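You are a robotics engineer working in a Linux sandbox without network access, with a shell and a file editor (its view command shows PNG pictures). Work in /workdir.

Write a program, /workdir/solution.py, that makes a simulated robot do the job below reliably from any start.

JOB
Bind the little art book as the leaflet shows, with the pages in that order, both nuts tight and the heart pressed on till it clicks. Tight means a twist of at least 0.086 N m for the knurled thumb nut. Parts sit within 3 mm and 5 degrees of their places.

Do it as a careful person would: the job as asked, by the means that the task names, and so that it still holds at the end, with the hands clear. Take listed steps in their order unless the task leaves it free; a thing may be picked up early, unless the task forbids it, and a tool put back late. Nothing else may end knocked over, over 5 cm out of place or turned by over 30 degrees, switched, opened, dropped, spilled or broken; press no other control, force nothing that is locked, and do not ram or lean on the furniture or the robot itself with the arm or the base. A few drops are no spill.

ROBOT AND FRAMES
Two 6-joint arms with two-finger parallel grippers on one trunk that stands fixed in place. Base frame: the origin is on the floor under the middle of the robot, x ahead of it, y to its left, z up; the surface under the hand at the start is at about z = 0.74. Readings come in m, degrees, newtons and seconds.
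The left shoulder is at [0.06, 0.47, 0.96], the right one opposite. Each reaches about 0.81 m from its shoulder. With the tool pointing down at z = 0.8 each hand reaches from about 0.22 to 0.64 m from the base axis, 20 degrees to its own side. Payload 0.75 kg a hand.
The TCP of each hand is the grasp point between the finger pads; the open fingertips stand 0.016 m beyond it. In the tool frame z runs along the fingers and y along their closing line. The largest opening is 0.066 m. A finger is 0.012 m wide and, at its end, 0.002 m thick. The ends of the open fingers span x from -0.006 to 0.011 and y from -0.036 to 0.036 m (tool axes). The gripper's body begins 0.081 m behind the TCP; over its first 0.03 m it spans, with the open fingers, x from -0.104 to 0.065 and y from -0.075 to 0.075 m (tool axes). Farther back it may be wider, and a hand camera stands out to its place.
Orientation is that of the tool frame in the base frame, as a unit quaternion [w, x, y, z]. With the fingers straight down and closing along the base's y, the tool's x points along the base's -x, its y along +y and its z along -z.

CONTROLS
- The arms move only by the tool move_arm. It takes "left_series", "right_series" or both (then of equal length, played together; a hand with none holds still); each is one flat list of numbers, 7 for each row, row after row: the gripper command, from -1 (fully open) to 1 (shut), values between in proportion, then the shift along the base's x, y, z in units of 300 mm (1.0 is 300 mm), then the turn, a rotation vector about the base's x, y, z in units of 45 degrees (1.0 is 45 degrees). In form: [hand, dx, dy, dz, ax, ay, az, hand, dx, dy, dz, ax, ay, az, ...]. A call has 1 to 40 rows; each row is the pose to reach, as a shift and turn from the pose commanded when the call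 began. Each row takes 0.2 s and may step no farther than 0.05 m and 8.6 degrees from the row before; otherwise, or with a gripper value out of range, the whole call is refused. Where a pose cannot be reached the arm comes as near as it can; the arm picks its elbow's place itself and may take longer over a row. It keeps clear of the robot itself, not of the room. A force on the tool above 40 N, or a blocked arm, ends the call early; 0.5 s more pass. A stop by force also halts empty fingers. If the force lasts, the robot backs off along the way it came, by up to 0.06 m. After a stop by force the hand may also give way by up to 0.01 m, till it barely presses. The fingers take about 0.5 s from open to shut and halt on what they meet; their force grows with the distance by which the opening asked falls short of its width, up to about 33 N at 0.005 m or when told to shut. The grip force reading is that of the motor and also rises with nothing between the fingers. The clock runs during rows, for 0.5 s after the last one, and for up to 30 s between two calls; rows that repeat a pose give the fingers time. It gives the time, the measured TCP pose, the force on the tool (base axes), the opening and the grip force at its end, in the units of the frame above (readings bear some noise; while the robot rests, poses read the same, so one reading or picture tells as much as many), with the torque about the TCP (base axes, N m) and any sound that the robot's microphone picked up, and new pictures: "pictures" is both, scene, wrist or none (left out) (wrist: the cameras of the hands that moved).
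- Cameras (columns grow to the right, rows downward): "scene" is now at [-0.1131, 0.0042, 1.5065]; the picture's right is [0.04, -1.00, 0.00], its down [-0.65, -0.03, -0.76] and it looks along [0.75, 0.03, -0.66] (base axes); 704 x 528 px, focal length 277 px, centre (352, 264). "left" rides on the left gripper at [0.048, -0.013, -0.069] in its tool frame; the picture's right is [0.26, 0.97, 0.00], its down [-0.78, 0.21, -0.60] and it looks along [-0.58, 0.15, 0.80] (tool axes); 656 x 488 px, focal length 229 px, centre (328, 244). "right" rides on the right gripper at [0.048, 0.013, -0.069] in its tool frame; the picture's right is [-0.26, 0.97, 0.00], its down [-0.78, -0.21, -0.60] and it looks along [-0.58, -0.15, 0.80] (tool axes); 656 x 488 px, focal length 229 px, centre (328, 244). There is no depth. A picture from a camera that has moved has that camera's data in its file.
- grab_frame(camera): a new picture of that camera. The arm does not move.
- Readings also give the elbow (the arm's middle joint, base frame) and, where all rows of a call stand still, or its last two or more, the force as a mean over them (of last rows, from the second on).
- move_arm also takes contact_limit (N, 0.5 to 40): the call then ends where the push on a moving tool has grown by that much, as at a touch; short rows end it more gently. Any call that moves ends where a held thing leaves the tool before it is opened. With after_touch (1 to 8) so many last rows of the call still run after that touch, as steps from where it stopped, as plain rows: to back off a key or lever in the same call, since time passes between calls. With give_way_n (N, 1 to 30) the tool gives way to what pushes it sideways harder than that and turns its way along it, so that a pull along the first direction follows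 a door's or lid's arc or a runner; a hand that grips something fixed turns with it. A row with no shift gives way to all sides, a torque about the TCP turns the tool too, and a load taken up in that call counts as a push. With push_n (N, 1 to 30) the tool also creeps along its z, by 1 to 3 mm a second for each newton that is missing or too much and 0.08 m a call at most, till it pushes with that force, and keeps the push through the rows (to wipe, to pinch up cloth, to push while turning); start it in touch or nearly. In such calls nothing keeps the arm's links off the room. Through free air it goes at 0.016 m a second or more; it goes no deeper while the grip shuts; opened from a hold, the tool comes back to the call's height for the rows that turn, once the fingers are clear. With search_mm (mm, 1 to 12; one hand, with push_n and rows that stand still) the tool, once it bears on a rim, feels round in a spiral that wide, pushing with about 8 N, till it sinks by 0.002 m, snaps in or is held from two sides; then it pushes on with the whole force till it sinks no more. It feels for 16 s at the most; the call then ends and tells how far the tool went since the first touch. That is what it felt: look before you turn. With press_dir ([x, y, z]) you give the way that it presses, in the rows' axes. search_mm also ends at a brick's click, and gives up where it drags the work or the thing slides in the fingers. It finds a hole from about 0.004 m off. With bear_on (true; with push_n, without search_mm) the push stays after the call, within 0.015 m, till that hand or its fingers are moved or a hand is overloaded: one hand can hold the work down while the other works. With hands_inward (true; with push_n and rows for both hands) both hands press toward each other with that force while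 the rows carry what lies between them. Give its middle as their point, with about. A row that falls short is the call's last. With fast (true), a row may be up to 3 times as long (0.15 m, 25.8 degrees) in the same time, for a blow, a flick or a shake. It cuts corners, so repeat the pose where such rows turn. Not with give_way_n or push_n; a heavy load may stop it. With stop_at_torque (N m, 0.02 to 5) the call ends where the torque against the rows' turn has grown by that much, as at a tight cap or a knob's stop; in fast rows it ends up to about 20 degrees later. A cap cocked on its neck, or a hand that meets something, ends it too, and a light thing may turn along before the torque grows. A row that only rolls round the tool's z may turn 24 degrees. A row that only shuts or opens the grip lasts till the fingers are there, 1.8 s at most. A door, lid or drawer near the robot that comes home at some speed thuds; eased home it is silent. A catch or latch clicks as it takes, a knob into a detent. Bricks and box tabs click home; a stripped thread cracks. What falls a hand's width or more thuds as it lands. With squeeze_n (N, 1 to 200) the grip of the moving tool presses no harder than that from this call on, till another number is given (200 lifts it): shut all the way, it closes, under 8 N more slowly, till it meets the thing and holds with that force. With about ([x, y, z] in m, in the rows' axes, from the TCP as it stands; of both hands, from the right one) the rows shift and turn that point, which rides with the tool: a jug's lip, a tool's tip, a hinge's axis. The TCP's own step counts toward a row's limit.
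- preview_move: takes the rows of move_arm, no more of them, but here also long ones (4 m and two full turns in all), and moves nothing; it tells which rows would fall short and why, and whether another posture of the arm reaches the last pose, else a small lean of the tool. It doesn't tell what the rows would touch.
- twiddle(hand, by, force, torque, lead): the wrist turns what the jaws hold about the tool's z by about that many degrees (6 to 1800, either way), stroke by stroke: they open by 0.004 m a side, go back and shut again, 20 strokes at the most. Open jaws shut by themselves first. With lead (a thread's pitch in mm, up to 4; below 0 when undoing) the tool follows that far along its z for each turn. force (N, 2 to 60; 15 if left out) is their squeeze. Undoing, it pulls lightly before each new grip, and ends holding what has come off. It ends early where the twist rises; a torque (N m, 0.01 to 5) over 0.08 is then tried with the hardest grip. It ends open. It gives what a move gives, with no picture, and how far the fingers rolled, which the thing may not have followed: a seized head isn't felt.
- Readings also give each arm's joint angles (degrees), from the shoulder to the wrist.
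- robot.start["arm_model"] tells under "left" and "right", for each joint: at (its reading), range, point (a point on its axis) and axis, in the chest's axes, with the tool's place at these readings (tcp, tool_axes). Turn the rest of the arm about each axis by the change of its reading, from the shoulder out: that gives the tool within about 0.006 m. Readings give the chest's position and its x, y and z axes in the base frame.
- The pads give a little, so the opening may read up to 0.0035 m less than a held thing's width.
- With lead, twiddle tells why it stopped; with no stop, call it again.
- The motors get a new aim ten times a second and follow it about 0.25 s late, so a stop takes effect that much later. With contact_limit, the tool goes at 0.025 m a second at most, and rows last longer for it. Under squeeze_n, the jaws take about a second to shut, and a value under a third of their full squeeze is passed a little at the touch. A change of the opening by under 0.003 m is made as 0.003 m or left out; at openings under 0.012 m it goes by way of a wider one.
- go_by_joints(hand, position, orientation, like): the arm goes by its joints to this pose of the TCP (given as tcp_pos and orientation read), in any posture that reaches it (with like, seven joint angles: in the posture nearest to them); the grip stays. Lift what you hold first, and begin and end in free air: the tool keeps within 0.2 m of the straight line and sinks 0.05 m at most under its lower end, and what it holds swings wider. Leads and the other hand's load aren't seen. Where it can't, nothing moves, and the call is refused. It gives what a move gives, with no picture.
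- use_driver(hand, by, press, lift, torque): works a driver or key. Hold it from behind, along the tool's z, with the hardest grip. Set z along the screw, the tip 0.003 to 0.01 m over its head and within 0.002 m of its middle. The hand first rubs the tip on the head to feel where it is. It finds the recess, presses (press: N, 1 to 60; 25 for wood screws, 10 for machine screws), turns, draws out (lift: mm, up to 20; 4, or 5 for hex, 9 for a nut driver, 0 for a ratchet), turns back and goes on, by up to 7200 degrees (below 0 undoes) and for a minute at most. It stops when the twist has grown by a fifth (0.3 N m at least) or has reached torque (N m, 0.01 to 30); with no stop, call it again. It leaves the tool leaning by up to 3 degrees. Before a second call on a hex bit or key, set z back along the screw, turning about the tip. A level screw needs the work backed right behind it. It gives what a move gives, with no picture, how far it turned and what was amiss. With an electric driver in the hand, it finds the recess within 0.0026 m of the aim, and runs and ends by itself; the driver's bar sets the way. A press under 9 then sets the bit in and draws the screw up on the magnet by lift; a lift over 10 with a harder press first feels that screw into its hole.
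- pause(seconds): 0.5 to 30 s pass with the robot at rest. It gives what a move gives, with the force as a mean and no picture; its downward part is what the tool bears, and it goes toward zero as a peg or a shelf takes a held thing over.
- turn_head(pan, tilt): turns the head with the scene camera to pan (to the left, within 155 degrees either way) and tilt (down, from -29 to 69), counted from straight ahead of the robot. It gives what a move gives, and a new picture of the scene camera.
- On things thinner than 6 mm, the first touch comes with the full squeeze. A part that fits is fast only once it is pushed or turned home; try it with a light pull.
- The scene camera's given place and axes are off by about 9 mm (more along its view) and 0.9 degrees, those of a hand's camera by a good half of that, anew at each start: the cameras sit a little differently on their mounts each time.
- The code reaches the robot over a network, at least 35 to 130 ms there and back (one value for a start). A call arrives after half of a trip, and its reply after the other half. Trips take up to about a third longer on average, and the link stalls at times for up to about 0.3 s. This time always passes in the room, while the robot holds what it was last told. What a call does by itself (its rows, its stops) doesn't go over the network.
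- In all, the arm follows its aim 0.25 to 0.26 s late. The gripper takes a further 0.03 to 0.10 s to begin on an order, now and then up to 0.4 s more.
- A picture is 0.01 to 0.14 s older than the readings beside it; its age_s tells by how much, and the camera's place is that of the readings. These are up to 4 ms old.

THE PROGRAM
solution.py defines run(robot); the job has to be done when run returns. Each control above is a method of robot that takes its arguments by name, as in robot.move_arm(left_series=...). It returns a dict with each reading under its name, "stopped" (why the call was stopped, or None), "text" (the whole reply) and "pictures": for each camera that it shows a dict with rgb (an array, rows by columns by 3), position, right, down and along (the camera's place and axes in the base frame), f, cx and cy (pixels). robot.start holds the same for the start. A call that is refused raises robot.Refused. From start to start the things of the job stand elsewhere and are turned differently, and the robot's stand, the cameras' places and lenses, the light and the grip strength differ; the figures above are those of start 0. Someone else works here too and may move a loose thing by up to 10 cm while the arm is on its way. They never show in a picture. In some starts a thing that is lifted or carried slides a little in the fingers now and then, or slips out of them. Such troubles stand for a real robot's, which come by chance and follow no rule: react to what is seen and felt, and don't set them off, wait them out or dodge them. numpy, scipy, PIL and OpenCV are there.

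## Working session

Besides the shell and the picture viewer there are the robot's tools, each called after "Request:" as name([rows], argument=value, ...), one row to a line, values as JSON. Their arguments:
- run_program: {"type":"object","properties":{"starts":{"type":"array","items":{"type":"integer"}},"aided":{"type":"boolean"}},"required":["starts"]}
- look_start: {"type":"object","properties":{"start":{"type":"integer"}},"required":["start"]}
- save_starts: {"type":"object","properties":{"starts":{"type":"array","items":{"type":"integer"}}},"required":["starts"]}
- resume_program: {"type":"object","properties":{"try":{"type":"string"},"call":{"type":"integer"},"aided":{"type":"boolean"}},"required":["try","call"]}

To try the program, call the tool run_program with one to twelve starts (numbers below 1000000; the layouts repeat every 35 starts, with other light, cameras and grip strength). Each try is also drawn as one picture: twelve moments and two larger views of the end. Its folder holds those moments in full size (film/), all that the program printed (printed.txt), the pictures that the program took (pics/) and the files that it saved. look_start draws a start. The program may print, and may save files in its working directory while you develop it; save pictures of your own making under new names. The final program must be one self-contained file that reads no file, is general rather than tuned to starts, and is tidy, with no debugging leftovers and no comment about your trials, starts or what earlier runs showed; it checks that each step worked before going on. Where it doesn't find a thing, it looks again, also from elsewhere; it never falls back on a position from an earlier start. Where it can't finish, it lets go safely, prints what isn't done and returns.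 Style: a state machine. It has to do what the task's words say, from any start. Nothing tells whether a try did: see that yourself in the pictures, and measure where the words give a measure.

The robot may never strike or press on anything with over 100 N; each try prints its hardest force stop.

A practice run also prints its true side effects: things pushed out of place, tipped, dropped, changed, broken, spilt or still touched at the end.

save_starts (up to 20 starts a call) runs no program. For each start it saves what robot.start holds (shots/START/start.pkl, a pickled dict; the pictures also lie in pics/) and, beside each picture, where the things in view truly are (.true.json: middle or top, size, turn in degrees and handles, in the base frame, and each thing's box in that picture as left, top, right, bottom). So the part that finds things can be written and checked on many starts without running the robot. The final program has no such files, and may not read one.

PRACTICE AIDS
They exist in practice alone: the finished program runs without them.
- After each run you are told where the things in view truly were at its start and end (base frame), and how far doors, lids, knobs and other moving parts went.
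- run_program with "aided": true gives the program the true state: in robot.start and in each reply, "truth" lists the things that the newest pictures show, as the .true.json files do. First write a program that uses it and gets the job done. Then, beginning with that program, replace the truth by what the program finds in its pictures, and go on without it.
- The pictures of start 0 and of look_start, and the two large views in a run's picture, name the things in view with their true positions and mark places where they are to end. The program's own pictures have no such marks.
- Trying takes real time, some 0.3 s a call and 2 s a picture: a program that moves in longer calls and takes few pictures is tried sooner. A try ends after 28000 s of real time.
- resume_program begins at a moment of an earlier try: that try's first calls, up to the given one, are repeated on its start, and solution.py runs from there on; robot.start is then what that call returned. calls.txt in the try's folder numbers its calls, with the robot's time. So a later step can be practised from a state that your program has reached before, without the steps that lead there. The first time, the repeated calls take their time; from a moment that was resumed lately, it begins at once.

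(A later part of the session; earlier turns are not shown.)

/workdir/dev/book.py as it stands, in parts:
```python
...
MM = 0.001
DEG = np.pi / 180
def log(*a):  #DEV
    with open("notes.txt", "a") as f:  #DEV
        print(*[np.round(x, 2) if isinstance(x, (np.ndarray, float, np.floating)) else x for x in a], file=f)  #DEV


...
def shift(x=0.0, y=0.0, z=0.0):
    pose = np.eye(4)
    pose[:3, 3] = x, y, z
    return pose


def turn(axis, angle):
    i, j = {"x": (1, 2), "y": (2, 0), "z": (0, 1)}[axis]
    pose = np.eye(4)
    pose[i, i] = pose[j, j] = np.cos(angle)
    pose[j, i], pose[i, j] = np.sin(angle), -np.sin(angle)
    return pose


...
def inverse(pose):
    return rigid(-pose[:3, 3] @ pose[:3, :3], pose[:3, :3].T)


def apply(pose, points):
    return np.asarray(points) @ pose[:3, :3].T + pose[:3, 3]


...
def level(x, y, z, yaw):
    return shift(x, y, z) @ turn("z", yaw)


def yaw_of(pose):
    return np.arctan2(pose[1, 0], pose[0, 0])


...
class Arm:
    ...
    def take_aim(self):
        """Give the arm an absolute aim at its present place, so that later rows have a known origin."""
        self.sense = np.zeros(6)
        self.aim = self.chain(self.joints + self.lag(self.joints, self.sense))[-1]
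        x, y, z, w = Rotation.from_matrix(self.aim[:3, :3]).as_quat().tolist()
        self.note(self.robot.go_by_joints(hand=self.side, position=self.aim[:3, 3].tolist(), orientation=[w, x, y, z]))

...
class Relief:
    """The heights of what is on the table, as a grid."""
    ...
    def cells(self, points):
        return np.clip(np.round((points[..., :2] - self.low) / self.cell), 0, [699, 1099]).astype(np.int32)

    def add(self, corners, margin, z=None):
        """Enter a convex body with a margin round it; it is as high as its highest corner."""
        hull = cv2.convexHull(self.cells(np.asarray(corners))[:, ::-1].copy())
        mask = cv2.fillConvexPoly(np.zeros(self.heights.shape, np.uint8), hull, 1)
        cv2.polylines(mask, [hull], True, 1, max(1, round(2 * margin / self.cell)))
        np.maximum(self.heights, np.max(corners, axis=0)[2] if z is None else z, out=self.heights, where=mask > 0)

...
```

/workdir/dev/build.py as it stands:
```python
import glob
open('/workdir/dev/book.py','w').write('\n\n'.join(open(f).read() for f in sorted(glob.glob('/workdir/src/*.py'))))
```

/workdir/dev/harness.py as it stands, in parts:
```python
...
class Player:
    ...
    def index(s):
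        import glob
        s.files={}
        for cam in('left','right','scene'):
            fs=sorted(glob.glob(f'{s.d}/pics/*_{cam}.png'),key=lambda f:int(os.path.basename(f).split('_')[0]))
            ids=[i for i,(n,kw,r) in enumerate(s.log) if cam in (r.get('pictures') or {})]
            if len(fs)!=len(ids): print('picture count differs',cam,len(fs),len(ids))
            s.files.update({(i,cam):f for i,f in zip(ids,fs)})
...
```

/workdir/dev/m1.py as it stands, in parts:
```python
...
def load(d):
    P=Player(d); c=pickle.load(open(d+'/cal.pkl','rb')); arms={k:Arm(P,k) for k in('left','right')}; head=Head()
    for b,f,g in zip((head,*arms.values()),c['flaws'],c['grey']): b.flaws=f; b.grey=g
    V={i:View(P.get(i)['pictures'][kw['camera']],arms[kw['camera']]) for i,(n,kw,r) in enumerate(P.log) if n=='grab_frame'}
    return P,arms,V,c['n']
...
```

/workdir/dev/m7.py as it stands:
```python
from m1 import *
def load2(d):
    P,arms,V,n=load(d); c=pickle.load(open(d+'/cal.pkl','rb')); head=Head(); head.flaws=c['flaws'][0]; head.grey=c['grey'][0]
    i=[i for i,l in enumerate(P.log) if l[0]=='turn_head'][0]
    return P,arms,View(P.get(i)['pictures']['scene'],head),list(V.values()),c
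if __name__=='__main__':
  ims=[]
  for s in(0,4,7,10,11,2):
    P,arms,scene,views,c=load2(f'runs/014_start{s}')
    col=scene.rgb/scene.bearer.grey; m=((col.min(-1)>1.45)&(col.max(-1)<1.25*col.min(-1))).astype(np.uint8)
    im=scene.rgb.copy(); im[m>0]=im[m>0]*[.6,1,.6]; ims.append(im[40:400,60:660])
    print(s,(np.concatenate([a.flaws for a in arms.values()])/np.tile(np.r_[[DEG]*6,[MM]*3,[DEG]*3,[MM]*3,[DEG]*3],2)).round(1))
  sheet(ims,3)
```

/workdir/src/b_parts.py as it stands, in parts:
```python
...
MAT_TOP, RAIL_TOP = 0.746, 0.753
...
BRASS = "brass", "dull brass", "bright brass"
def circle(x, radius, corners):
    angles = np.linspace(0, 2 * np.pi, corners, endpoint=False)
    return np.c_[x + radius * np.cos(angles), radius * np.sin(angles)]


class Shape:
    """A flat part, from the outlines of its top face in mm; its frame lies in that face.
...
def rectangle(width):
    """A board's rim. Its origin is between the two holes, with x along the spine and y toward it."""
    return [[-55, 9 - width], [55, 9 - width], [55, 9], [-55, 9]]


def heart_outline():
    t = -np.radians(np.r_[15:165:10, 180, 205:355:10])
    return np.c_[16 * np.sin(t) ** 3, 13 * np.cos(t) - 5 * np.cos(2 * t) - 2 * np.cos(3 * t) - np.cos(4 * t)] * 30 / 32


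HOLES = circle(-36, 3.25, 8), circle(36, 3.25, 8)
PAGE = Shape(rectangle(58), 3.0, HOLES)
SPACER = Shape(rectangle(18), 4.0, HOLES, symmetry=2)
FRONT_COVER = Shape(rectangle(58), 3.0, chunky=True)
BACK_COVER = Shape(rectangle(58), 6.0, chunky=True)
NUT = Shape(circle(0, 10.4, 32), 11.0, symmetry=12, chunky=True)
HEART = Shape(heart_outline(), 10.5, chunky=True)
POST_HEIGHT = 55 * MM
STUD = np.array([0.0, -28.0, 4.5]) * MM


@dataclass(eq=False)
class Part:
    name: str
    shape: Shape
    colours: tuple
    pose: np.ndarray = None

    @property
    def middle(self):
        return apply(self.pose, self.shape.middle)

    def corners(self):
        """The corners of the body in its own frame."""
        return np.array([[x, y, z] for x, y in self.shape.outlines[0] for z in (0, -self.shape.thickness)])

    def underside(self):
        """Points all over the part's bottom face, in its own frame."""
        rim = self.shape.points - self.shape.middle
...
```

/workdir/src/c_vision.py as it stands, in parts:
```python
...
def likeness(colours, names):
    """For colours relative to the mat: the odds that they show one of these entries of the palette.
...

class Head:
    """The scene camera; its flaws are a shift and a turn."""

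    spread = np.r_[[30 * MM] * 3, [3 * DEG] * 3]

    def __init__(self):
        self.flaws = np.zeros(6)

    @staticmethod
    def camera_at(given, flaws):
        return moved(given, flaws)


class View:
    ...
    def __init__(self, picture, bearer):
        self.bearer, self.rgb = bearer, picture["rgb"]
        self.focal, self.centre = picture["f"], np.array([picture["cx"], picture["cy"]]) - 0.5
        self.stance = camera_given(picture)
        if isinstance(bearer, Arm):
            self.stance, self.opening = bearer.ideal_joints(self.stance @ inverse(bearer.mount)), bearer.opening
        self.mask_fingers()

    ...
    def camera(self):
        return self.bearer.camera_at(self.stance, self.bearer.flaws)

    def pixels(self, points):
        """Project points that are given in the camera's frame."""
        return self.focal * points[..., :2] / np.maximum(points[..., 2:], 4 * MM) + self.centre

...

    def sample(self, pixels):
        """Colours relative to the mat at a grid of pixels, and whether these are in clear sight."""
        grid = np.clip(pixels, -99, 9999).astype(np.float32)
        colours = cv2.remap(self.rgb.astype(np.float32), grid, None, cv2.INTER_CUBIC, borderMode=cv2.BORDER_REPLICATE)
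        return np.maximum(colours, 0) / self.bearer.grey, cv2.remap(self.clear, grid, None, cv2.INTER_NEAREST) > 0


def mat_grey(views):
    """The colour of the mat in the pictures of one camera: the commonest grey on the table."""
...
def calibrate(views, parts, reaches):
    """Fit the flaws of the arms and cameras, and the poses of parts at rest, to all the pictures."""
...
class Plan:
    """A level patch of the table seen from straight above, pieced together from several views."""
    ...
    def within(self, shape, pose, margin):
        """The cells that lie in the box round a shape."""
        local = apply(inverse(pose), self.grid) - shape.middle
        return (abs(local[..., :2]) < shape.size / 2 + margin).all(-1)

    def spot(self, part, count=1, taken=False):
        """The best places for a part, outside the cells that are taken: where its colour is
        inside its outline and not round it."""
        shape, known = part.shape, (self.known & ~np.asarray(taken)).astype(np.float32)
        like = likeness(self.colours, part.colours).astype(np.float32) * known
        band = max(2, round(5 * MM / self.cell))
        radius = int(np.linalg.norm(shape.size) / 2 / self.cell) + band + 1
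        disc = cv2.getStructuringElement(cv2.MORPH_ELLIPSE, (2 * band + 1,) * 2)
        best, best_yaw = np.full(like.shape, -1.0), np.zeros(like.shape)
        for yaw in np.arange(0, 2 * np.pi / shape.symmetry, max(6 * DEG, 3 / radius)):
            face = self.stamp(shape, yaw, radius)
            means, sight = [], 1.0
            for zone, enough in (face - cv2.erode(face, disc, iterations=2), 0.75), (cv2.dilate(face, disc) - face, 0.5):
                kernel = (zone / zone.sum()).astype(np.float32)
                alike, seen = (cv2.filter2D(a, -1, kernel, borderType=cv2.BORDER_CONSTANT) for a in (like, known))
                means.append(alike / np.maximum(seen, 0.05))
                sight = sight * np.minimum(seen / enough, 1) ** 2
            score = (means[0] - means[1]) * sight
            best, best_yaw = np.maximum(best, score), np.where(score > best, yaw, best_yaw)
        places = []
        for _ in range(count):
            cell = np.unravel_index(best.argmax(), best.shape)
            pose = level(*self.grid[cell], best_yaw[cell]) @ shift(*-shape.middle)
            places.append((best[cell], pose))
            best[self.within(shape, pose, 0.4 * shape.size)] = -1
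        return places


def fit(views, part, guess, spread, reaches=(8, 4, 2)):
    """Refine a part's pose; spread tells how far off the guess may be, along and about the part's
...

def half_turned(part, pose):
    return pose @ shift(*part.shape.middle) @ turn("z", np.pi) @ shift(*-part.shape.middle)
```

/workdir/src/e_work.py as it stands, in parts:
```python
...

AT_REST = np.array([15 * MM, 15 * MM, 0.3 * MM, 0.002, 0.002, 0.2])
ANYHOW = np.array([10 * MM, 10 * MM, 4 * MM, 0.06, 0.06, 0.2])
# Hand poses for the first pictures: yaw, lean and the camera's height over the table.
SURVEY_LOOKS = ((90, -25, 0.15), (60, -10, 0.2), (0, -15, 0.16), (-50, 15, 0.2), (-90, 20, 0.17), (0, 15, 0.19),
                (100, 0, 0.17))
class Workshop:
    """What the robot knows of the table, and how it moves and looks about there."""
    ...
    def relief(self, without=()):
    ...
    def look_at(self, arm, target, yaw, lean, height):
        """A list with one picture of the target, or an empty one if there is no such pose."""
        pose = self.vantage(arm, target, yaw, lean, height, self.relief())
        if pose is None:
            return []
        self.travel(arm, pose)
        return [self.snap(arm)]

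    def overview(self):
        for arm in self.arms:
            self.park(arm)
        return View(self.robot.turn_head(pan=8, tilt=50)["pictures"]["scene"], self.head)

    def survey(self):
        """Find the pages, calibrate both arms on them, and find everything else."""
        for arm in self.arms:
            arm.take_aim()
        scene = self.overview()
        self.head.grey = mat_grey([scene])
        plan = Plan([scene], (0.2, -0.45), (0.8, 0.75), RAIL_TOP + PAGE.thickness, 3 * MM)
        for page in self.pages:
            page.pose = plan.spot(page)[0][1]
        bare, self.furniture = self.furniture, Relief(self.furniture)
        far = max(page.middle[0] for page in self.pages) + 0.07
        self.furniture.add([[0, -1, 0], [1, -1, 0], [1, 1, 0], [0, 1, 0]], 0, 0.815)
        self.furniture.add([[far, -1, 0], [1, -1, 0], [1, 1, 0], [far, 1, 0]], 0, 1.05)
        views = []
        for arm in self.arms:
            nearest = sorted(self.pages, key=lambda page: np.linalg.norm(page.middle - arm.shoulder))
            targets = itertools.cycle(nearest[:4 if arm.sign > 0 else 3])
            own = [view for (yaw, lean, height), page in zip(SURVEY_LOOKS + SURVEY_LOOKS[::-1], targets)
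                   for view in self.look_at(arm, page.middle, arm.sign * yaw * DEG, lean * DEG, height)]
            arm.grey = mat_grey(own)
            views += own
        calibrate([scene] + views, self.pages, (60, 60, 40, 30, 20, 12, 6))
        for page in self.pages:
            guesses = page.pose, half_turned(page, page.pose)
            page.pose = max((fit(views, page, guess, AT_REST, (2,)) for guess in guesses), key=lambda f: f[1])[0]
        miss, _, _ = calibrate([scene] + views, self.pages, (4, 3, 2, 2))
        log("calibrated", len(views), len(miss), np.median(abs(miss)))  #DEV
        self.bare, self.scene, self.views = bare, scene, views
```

View /tmp/m.png

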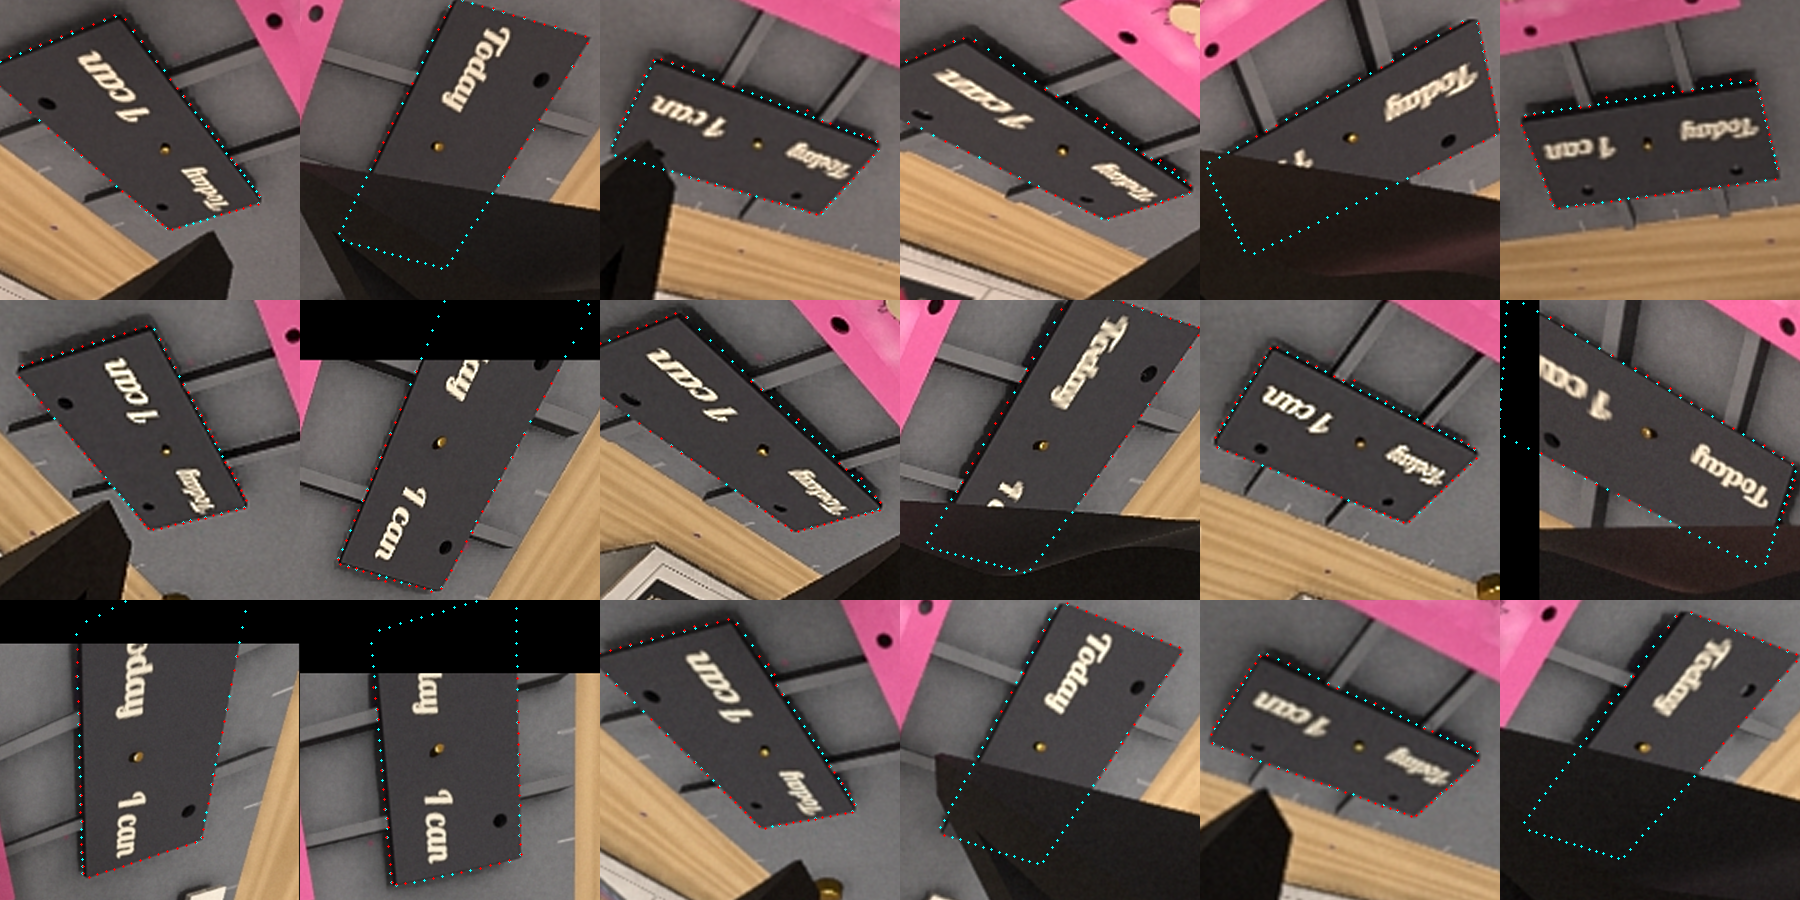

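```bash
cd /workdir && python3 - <<'E'
p='/workdir/src/b_parts.py'; s=open(p).read()
a=s.index('HOLES = ')
s=s[:a]+'''HOLES = circle(-36, 3.25, 8), circle(36, 3.25, 8)
PAGE = Shape(rectangle(58), 3.0, HOLES)
SPACER = Shape(rectangle(18), 4.0, HOLES, symmetry=2)
FRONT_COVER = Shape(rectangle(58), 4.0)
BACK_COVER = Shape(rectangle(58), 6.0, chunky=True)
NUT = Shape(circle(0, 10.4, 32), 11.0, symmetry=12, chunky=True)
HEART = Shape(heart_outline(), 10.5, chunky=True)
POST_HEIGHT = 55 * MM
STUD = np.array([0.0, -28.0, 4.0]) * MM


def lattice(xs, ys, zs):
    return np.array(list(itertools.product(xs, ys, zs)), float) * MM


# What tells a part from its likes and from itself turned round: points of it, their colours, and
# how well these have to match.
MARKS = {
    PAGE: (lattice((-37, -35, 35, 37), (-1, 1), [0]), ("black", "dark", "mat", "maroon", "dull brass"), 0.25),
    SPACER: (lattice((-37, -35, 35, 37), (-1, 1), [0]), ("black", "dark", "mat", "dull brass"), 0.25),
    FRONT_COVER: (lattice([*range(-48, -16, 3), *range(17, 49, 3)], (-31, -29, -27), [0]), ("white", "wood", "mat"), 0.3),
    BACK_COVER: (lattice((-36, 36), [0], range(15, 55, 2)), BRASS, 0.2),
    NUT: (lattice((-8, -4, 4, 8), (-6, 6), (-2, -8)), BRASS, 0.2),
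    HEART: (lattice((-8, -4, 4, 8), (-2, 2, 6), [0]), ("crimson", "maroon", "pink"), 0.3),
}


'''+s[s.index('@dataclass(eq=False)'):]
open(p,'w').write(s)
p='/workdir/src/c_vision.py'; s=open(p).read()
a=s.index('def half_turned')
s=s[:a]+'''def marks_seen(views, part, pose):
    """How well a part's marks show at that pose, as a multiple of what is needed."""
    points, names, needed = MARKS[part.shape]
    samples = [view.sample(view.pixels(apply(inverse(view.camera) @ pose, points))[None]) for view in views]
    colours = np.concatenate([colours[clear] for colours, clear in samples])
    return likeness(colours, names).mean() / needed if len(colours) else 0.0


def right_way_round(views, part, pose):
    """A board's outline fits in two ways; its marks tell which is the true one."""
    turned = pose @ shift(*part.shape.middle) @ turn("z", np.pi) @ shift(*-part.shape.middle)
    two_ways = part.shape in (PAGE, FRONT_COVER, BACK_COVER)
    return turned if two_ways and marks_seen(views, part, turned) > marks_seen(views, part, pose) else pose


def examine(views, part, guess):
    """The pose of a part that lies near a guess, or None if the pictures do not show it there."""
    middle = apply(guess, part.shape.middle)
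    views = sorted((view for view in views if view.shows(middle[None])),
                   key=lambda view: np.linalg.norm(view.camera[:3, 3] - middle))[:6]
    if not views:
        return None
    free = np.array([1, 1, 1, 1, 1, 1e-3 if part.shape is NUT else 1])
    pose = right_way_round(views, part, fit(views, part, guess, AT_REST * free, (14, 8, 5))[0])
    pose, count, share = fit(views, part, pose, ANYHOW * free, (6, 4, 2, 2))
    log("   examine", part.name, len(views), count, share, marks_seen(views, part, pose), pose[:3, 3] * 1000, Rotation.from_matrix(pose[:3, :3]).as_euler("xyz") / DEG)  #DEV
    sure = count >= 12 and share > 0.4 and marks_seen(views, part, pose) > 1
    return pose if sure and pose[2, 3] > MAT_TOP - 4 * MM else None
'''
s=s.replace('''class Head:''','''# How far off a guess at a pose may be, along and about the part's axes.
AT_REST = np.array([15 * MM, 15 * MM, 0.3 * MM, 0.002, 0.002, 0.2])
ANYHOW = np.array([10 * MM, 10 * MM, 4 * MM, 0.06, 0.06, 0.2])


class Head:''')
s=s.replace('''    def sample(self, pixels):''','''    def shows(self, points):
        """The share of some points in the room that are in clear sight."""
        seen = apply(inverse(self.camera), points)
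        grid = np.clip(self.pixels(seen), -99, 9999).astype(np.float32)[None]
        return np.mean(cv2.remap(self.clear, grid, None, cv2.INTER_NEAREST)[0] * (seen[:, 2] > 20 * MM))

    def sample(self, pixels):''')
s=s.replace("self.bearer, self.rgb = bearer, picture[\"rgb\"]","self.bearer, self.rgb = bearer, picture[\"rgb\"].astype(np.float32)").replace("cv2.remap(self.rgb.astype(np.float32), grid","cv2.remap(self.rgb, grid")
s=s.replace('''        shape, known = part.shape, (self.known & ~np.asarray(taken)).astype(np.float32)''','''        shape, known = part.shape, (self.known & ~taken).astype(np.float32)''').replace("def spot(self, part, count=1, taken=False):","def spot(self, part, count, taken):")
open(p,'w').write(s)
p='/workdir/src/e_work.py'; s=open(p).read()
s=s.replace('''AT_REST = np.array([15 * MM, 15 * MM, 0.3 * MM, 0.002, 0.002, 0.2])
ANYHOW = np.array([10 * MM, 10 * MM, 4 * MM, 0.06, 0.06, 0.2])
''','')
a=s.index('    def survey(self):')
s=s[:a]+'''    def search(self, parts, views, low, high):
        """Look for some parts in pictures of a patch of the table, and note those that are found."""
        for part in parts:
            part.pose = None
        for shape, colours in dict.fromkeys((part.shape, part.colours) for part in parts):
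            wanted = [part for part in parts if (part.shape, part.colours) == (shape, colours)]
            plan = Plan(views, low, high, MAT_TOP + (6 if shape is BACK_COVER else 10) * MM, 2 * MM)
            rows, columns = np.moveaxis(self.furniture.cells(plan.grid), -1, 0)
            taken = (self.furniture.heights[rows, columns] > 0.77) | (plan.grid[..., 0] < 0.19)
            for other in self.loose + self.bound:
                if other.pose is not None and other is not self.carried():
                    taken |= plan.within(other.shape, other.pose, 1 * MM)
            for score, guess in plan.spot(wanted[0], len(wanted) + 8, taken):
                pose = examine(views, wanted[0], guess) if score > 0.2 else None
                if pose is not None and not self.occupied(apply(pose, shape.middle)):
                    wanted.pop(0).pose = pose
                    if not wanted:
                        break

    def carried(self):
        return next((part for part, _ in self.load.values()), None)

    def occupied(self, point):
        """Whether another part is known to have its middle there."""
        return any(np.linalg.norm(part.middle - point) < 8 * MM for part in self.loose if part.pose is not None)

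    def survey(self):
        """Find the pages, calibrate both arms on them, and find everything else."""
        for arm in self.arms:
            arm.take_aim()
        scene = self.overview()
        self.head.grey = mat_grey([scene])
        plan = Plan([scene], (0.2, -0.45), (0.8, 0.75), RAIL_TOP + PAGE.thickness, 3 * MM)
        for page in self.pages:
            page.pose = plan.spot(page, 1, ~plan.known)[0][1]
        bare, self.furniture = self.furniture, Relief(self.furniture)
        far = max(page.middle[0] for page in self.pages) + 0.07
        self.furniture.add([[0, -1, 0], [1, -1, 0], [1, 1, 0], [0, 1, 0]], 0, 0.815)
        self.furniture.add([[far, -1, 0], [1, -1, 0], [1, 1, 0], [far, 1, 0]], 0, 1.05)
        views = []
        for arm in self.arms:
            nearest = sorted(self.pages, key=lambda page: np.linalg.norm(page.middle - arm.shoulder))
            targets = [page.middle for page in nearest[:4 if arm.sign > 0 else 3]]
            low, high = np.min([page.middle for page in self.pages], 0), np.max([page.middle for page in self.pages], 0)
            looks = list(zip(SURVEY_LOOKS + SURVEY_LOOKS[::-1], itertools.cycle(targets)))
            y = low[1] + (0.175 if arm.sign > 0 else -0.1)
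            looks += [((yaw, -15, 0.17), np.array([x, y, low[2]]))
                      for yaw, x in ((90, low[0]), (30, low[0] + 0.05), (90, high[0] - 0.03), (20, high[0] - 0.03))]
            own = [view for (yaw, lean, height), target in looks
                   for view in self.look_at(arm, target, arm.sign * yaw * DEG, lean * DEG, height)]
            arm.grey = mat_grey(own)
            views += own
        self.furniture = bare
        calibrate([scene] + views, self.pages, (60, 60, 40, 30, 20, 12, 6))
        for page in self.pages:
            page.pose = right_way_round(views, page, page.pose)
        self.enter_leaflet(scene)
        patch = low[:2] - (0.12, 0.3), high[:2] + (0.17, 0.15)
        self.search(self.spacers, views, *patch)
        boards = [part for part in self.pages + self.spacers if part.pose is not None]
        for part in boards:
            part.pose = level(*part.pose[:2, 3], RAIL_TOP + part.shape.thickness, yaw_of(part.pose))
        miss, _, _ = calibrate([scene] + views, boards, (4, 3, 2, 2))
        log("calibrated", len(views), len(miss), np.median(abs(miss)))  #DEV
        self.search([self.back, self.front, *self.nuts, self.heart], views + [scene], *patch)
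        self.enter_mat(boards)

    def enter_leaflet(self, scene):
        """The leaflet is the white thing that leans back behind the mat."""
        far, middle = max(page.middle[0] for page in self.pages), np.mean([page.middle[1] for page in self.pages])
        plan = Plan([scene], (far + 0.06, middle - 0.6), (far + 0.4, middle + 0.4), MAT_TOP - 4 * MM, 3 * MM)
        darkest, brightest = plan.colours.min(-1), plan.colours.max(-1)
        white = cv2.morphologyEx(((darkest > 1.35) & (brightest < 1.3 * darkest)).astype(np.uint8),
                                 cv2.MORPH_CLOSE, np.ones((5, 5)))
        count, labels, stats, _ = cv2.connectedComponentsWithStats(white)
        for label in range(1, count):
            if stats[label, cv2.CC_STAT_AREA] > 1000:
                for step in range(8):
                    self.furniture.add(plan.grid[labels == label] + [0.02 * step, 0, 0], 6 * MM, 0.78 + 0.036 * step)

    def enter_mat(self, boards):
        """The mat reaches at least as far as the boards on it, and these lie across pairs of rails."""
        yaw = np.angle(np.mean([np.exp(2j * (yaw_of(part.pose) + np.pi / 2)) for part in boards])) / 2 - np.pi / 2
        corners = apply(turn("z", -yaw), np.concatenate([apply(part.pose, part.corners()) for part in boards]))
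        low, high = corners.min(0), corners.max(0)
        self.mat = turn("z", yaw) @ shift(*(low + high)[:2] / 2, MAT_TOP)
        self.mat_size = (high - low)[:2] + 10 * MM
        for part, side in itertools.product(boards, (-1, 1)):
            x = apply(inverse(self.mat), part.middle)[0] + side * 24 * MM
            ends = [[x, end * self.mat_size[1] / 2, RAIL_TOP - MAT_TOP] for end in (-1, 1)]
            self.furniture.add(apply(self.mat, ends), 4.5 * MM)
'''
open(p,'w').write(s)
E
python3 dev/build.py; cat > dev/m11.py <<'E'
from m7 import *
import time,os
os.chdir('/tmp'); 
for s in(0,4,7,10,11,2):
    open('notes.txt','w').close()
    P,arms,scene,views,c=load2(f'/workdir/runs/014_start{s}'); w=Workshop(P); w.head=scene.bearer
    for p,q in zip(w.pages,c['pages']): p.pose=q
    t=time.time(); low,high=np.min([p.middle for p in w.pages],0),np.max([p.middle for p in w.pages],0)
    w.enter_leaflet(scene); patch = low[:2] - (0.12, 0.3), high[:2] + (0.17, 0.15)
    w.search(w.spacers,views,*patch); boards=w.pages+w.spacers
    for part in boards: part.pose = level(*part.pose[:2, 3], RAIL_TOP + part.shape.thickness, yaw_of(part.pose))
    miss,_,_=calibrate([scene] + views, boards, (4, 3, 2, 2)); open('notes.txt','w').close()
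    w.search([w.back,w.front,*w.nuts,w.heart],views+[scene],*patch); w.enter_mat(boards)
    print(s,round(time.time()-t),np.median(abs(miss)).round(2),[p.name for p in w.loose+w.bound if p.pose is None],w.mat_size,'pages',np.round([marks_seen(views,p,p.pose) for p in w.pages+w.spacers[:2]],1)); print(open('notes.txt').read().replace('   examine','').rstrip())
    cv2.imwrite(f'/tmp/r{s}.png',np.clip((w.relief().heights[80:600,150:950][::-1,::-1]-.74)**.5*900,0,255))
E
python3 dev/m11.py
```

```text
0 9 0.39 [] [0.76 0.3 ] pages [1.1 1.7 2.4 0.6 2.7 1.8 1.4 2.  3.1]
 back cover 6 332 0.88 4.03 [643.42 188.82 751.86] [ -1.63   0.3  -94.3 ]
 front cover 6 232 0.72 2.97 [648.71 -70.52 757.37] [  1.13   0.31 -88.37]
 nut 6 126 0.78 3.81 [524.63 175.46 757.53] [ 2.79 -0.17 -0.  ]
 nut 6 136 0.82 3.57 [452.26  33.97 758.09] [-1.6   1.54 -0.02]
 heart 6 136 0.73 3.01 [395.76  67.1  757.52] [  1.52   1.05 172.63]
4 10 0.37 [] [0.76 0.3 ] pages [1.4 1.4 2.4 0.8 2.9 1.5 1.6 3.2 3.1]
 back cover 6 321 0.89 3.66 [350.07 327.93 751.72] [  -1.24   -0.02 -169.18]
 front cover 6 25 0.07 3.18 [240.37   9.78 756.86] [-1.27  4.24 80.23]
 front cover 6 281 0.77 2.78 [554.9  114.51 758.22] [  1.61   0.43 -89.37]
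 nut 6 161 0.9 3.98 [593.13 264.21 757.92] [ 2.37  1.68 17.22]
 nut 6 138 0.72 4.23 [498.68 456.9  757.76] [ 1.07 -1.15 17.18]
 heart 6 137 0.76 3.26 [541.1  386.06 757.5 ] [  -1.17   -0.79 -178.41]
7 10 0.39 [] [0.76 0.3 ] pages [0.6 1.  2.6 0.5 3.  1.4 1.1 3.3 3.2]
 back cover 6 341 0.87 3.83 [396.65 267.11 751.69] [ -0.44   0.86 -82.41]
 front cover 6 290 0.8 2.87 [498.94  66.69 757.36] [  2.13   0.23 -91.99]
 nut 6 105 0.59 4.14 [514.07 379.19 756.34] [-2.82  7.35 -0.18]
 nut 6 144 0.81 3.23 [451.07 221.74 757.63] [-0.61  5.61 17.16]
 heart 6 113 0.68 3.15 [350.77 161.55 757.66] [-1.96 -0.8  43.17]
10 10 0.61 [] [0.76 0.3 ] pages [0.7 1.3 2.  0.4 2.3 1.3 1.1 3.2 2.7]
 back cover 6 22 0.07 0.94 [253.58  -1.66 752.24] [  0.12   0.9  -86.15]
 back cover 6 371 0.83 1.73 [588.76  -7.89 750.05] [  -2.25   -0.89 -129.7 ]
 front cover 6 19 0.06 2.64 [213.93  -1.48 748.32] [-0.84  6.17 92.54]
 front cover 6 172 0.41 3.01 [ 303.96 -304.95  755.52] [ -0.2    2.81 -92.05]
 nut 6 102 0.56 3.3 [269.82  81.88 757.89] [5.25 0.09 0.01]
 nut 6 90 0.48 4.44 [254.84 -43.89 755.94] [-8.08  9.45 16.51]
 heart 6 88 0.52 3.1 [380.48  74.6  757.08] [-4.27 -0.49 30.53]
11 10 0.41 [] [0.76 0.3 ] pages [1.  1.8 2.3 0.7 2.7 2.1 1.5 2.6 2.9]
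 back cover 6 212 0.55 0.04 [ 235.8  -278.99  758.59] [-4.73 -2.8  88.57]
 back cover 6 225 0.67 0.14 [ 507.72 -120.57  757.28] [  3.21  -0.15 -90.95]
 back cover 6 330 0.91 3.86 [535.02 178.96 752.52] [ 0.74  0.88 13.28]
 front cover 6 237 0.56 2.93 [ 276.27 -278.35  757.58] [ -1.54   1.05 -90.89]
 nut 6 124 0.78 3.92 [521.39  22.63 757.14] [-1.15  5.47 -0.05]
 nut 6 145 0.85 3.83 [320.75 124.92 758.22] [ 0.95 -1.65 17.18]
 heart 6 113 0.77 2.52 [563.04 283.19 755.26] [-21.71  12.74 -60.49]
2 10 0.62 [] [0.76 0.3 ] pages [1.2 1.4 1.9 0.7 2.4 1.7 1.7 2.7 2.5]
 back cover 6 256 0.69 2.38 [555.72 190.96 751.68] [-0.26  1.13 23.98]
 front cover 6 41 0.12 3.23 [214.05 219.62 756.36] [ 0.47 -4.56 88.89]
 front cover 6 224 0.59 3.01 [535.17 -49.49 756.93] [  1.39   1.03 -93.4 ]
 nut 6 141 0.79 4.22 [550.54 263.14 757.53] [3.31 3.83 0.11]
 nut 6 113 0.61 3.32 [356.12 160.65 757.26] [-4.78 -0.05  0.  ]
 heart 6 98 0.55 3.21 [398.42  53.01 757.26] [  5.88   0.09 154.99][ WARN:0@9.949] global loadsave.cpp:1063 imwrite_ Unsupported depth image for selected encoder is fallbacked to CV_8U.
```

```bash
cd /workdir; ls; wc -l src/*.py; cat dev/build.py
```

```text
dev
pics
runs
shots
solution.py
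src
start0
  316 src/a_core.py
  124 src/b_parts.py
  310 src/c_vision.py
   37 src/d_room.py
  199 src/e_work.py
  986 total
import glob
open('/workdir/dev/book.py','w').write('\n\n'.join(open(f).read() for f in sorted(glob.glob('/workdir/src/*.py'))))
```

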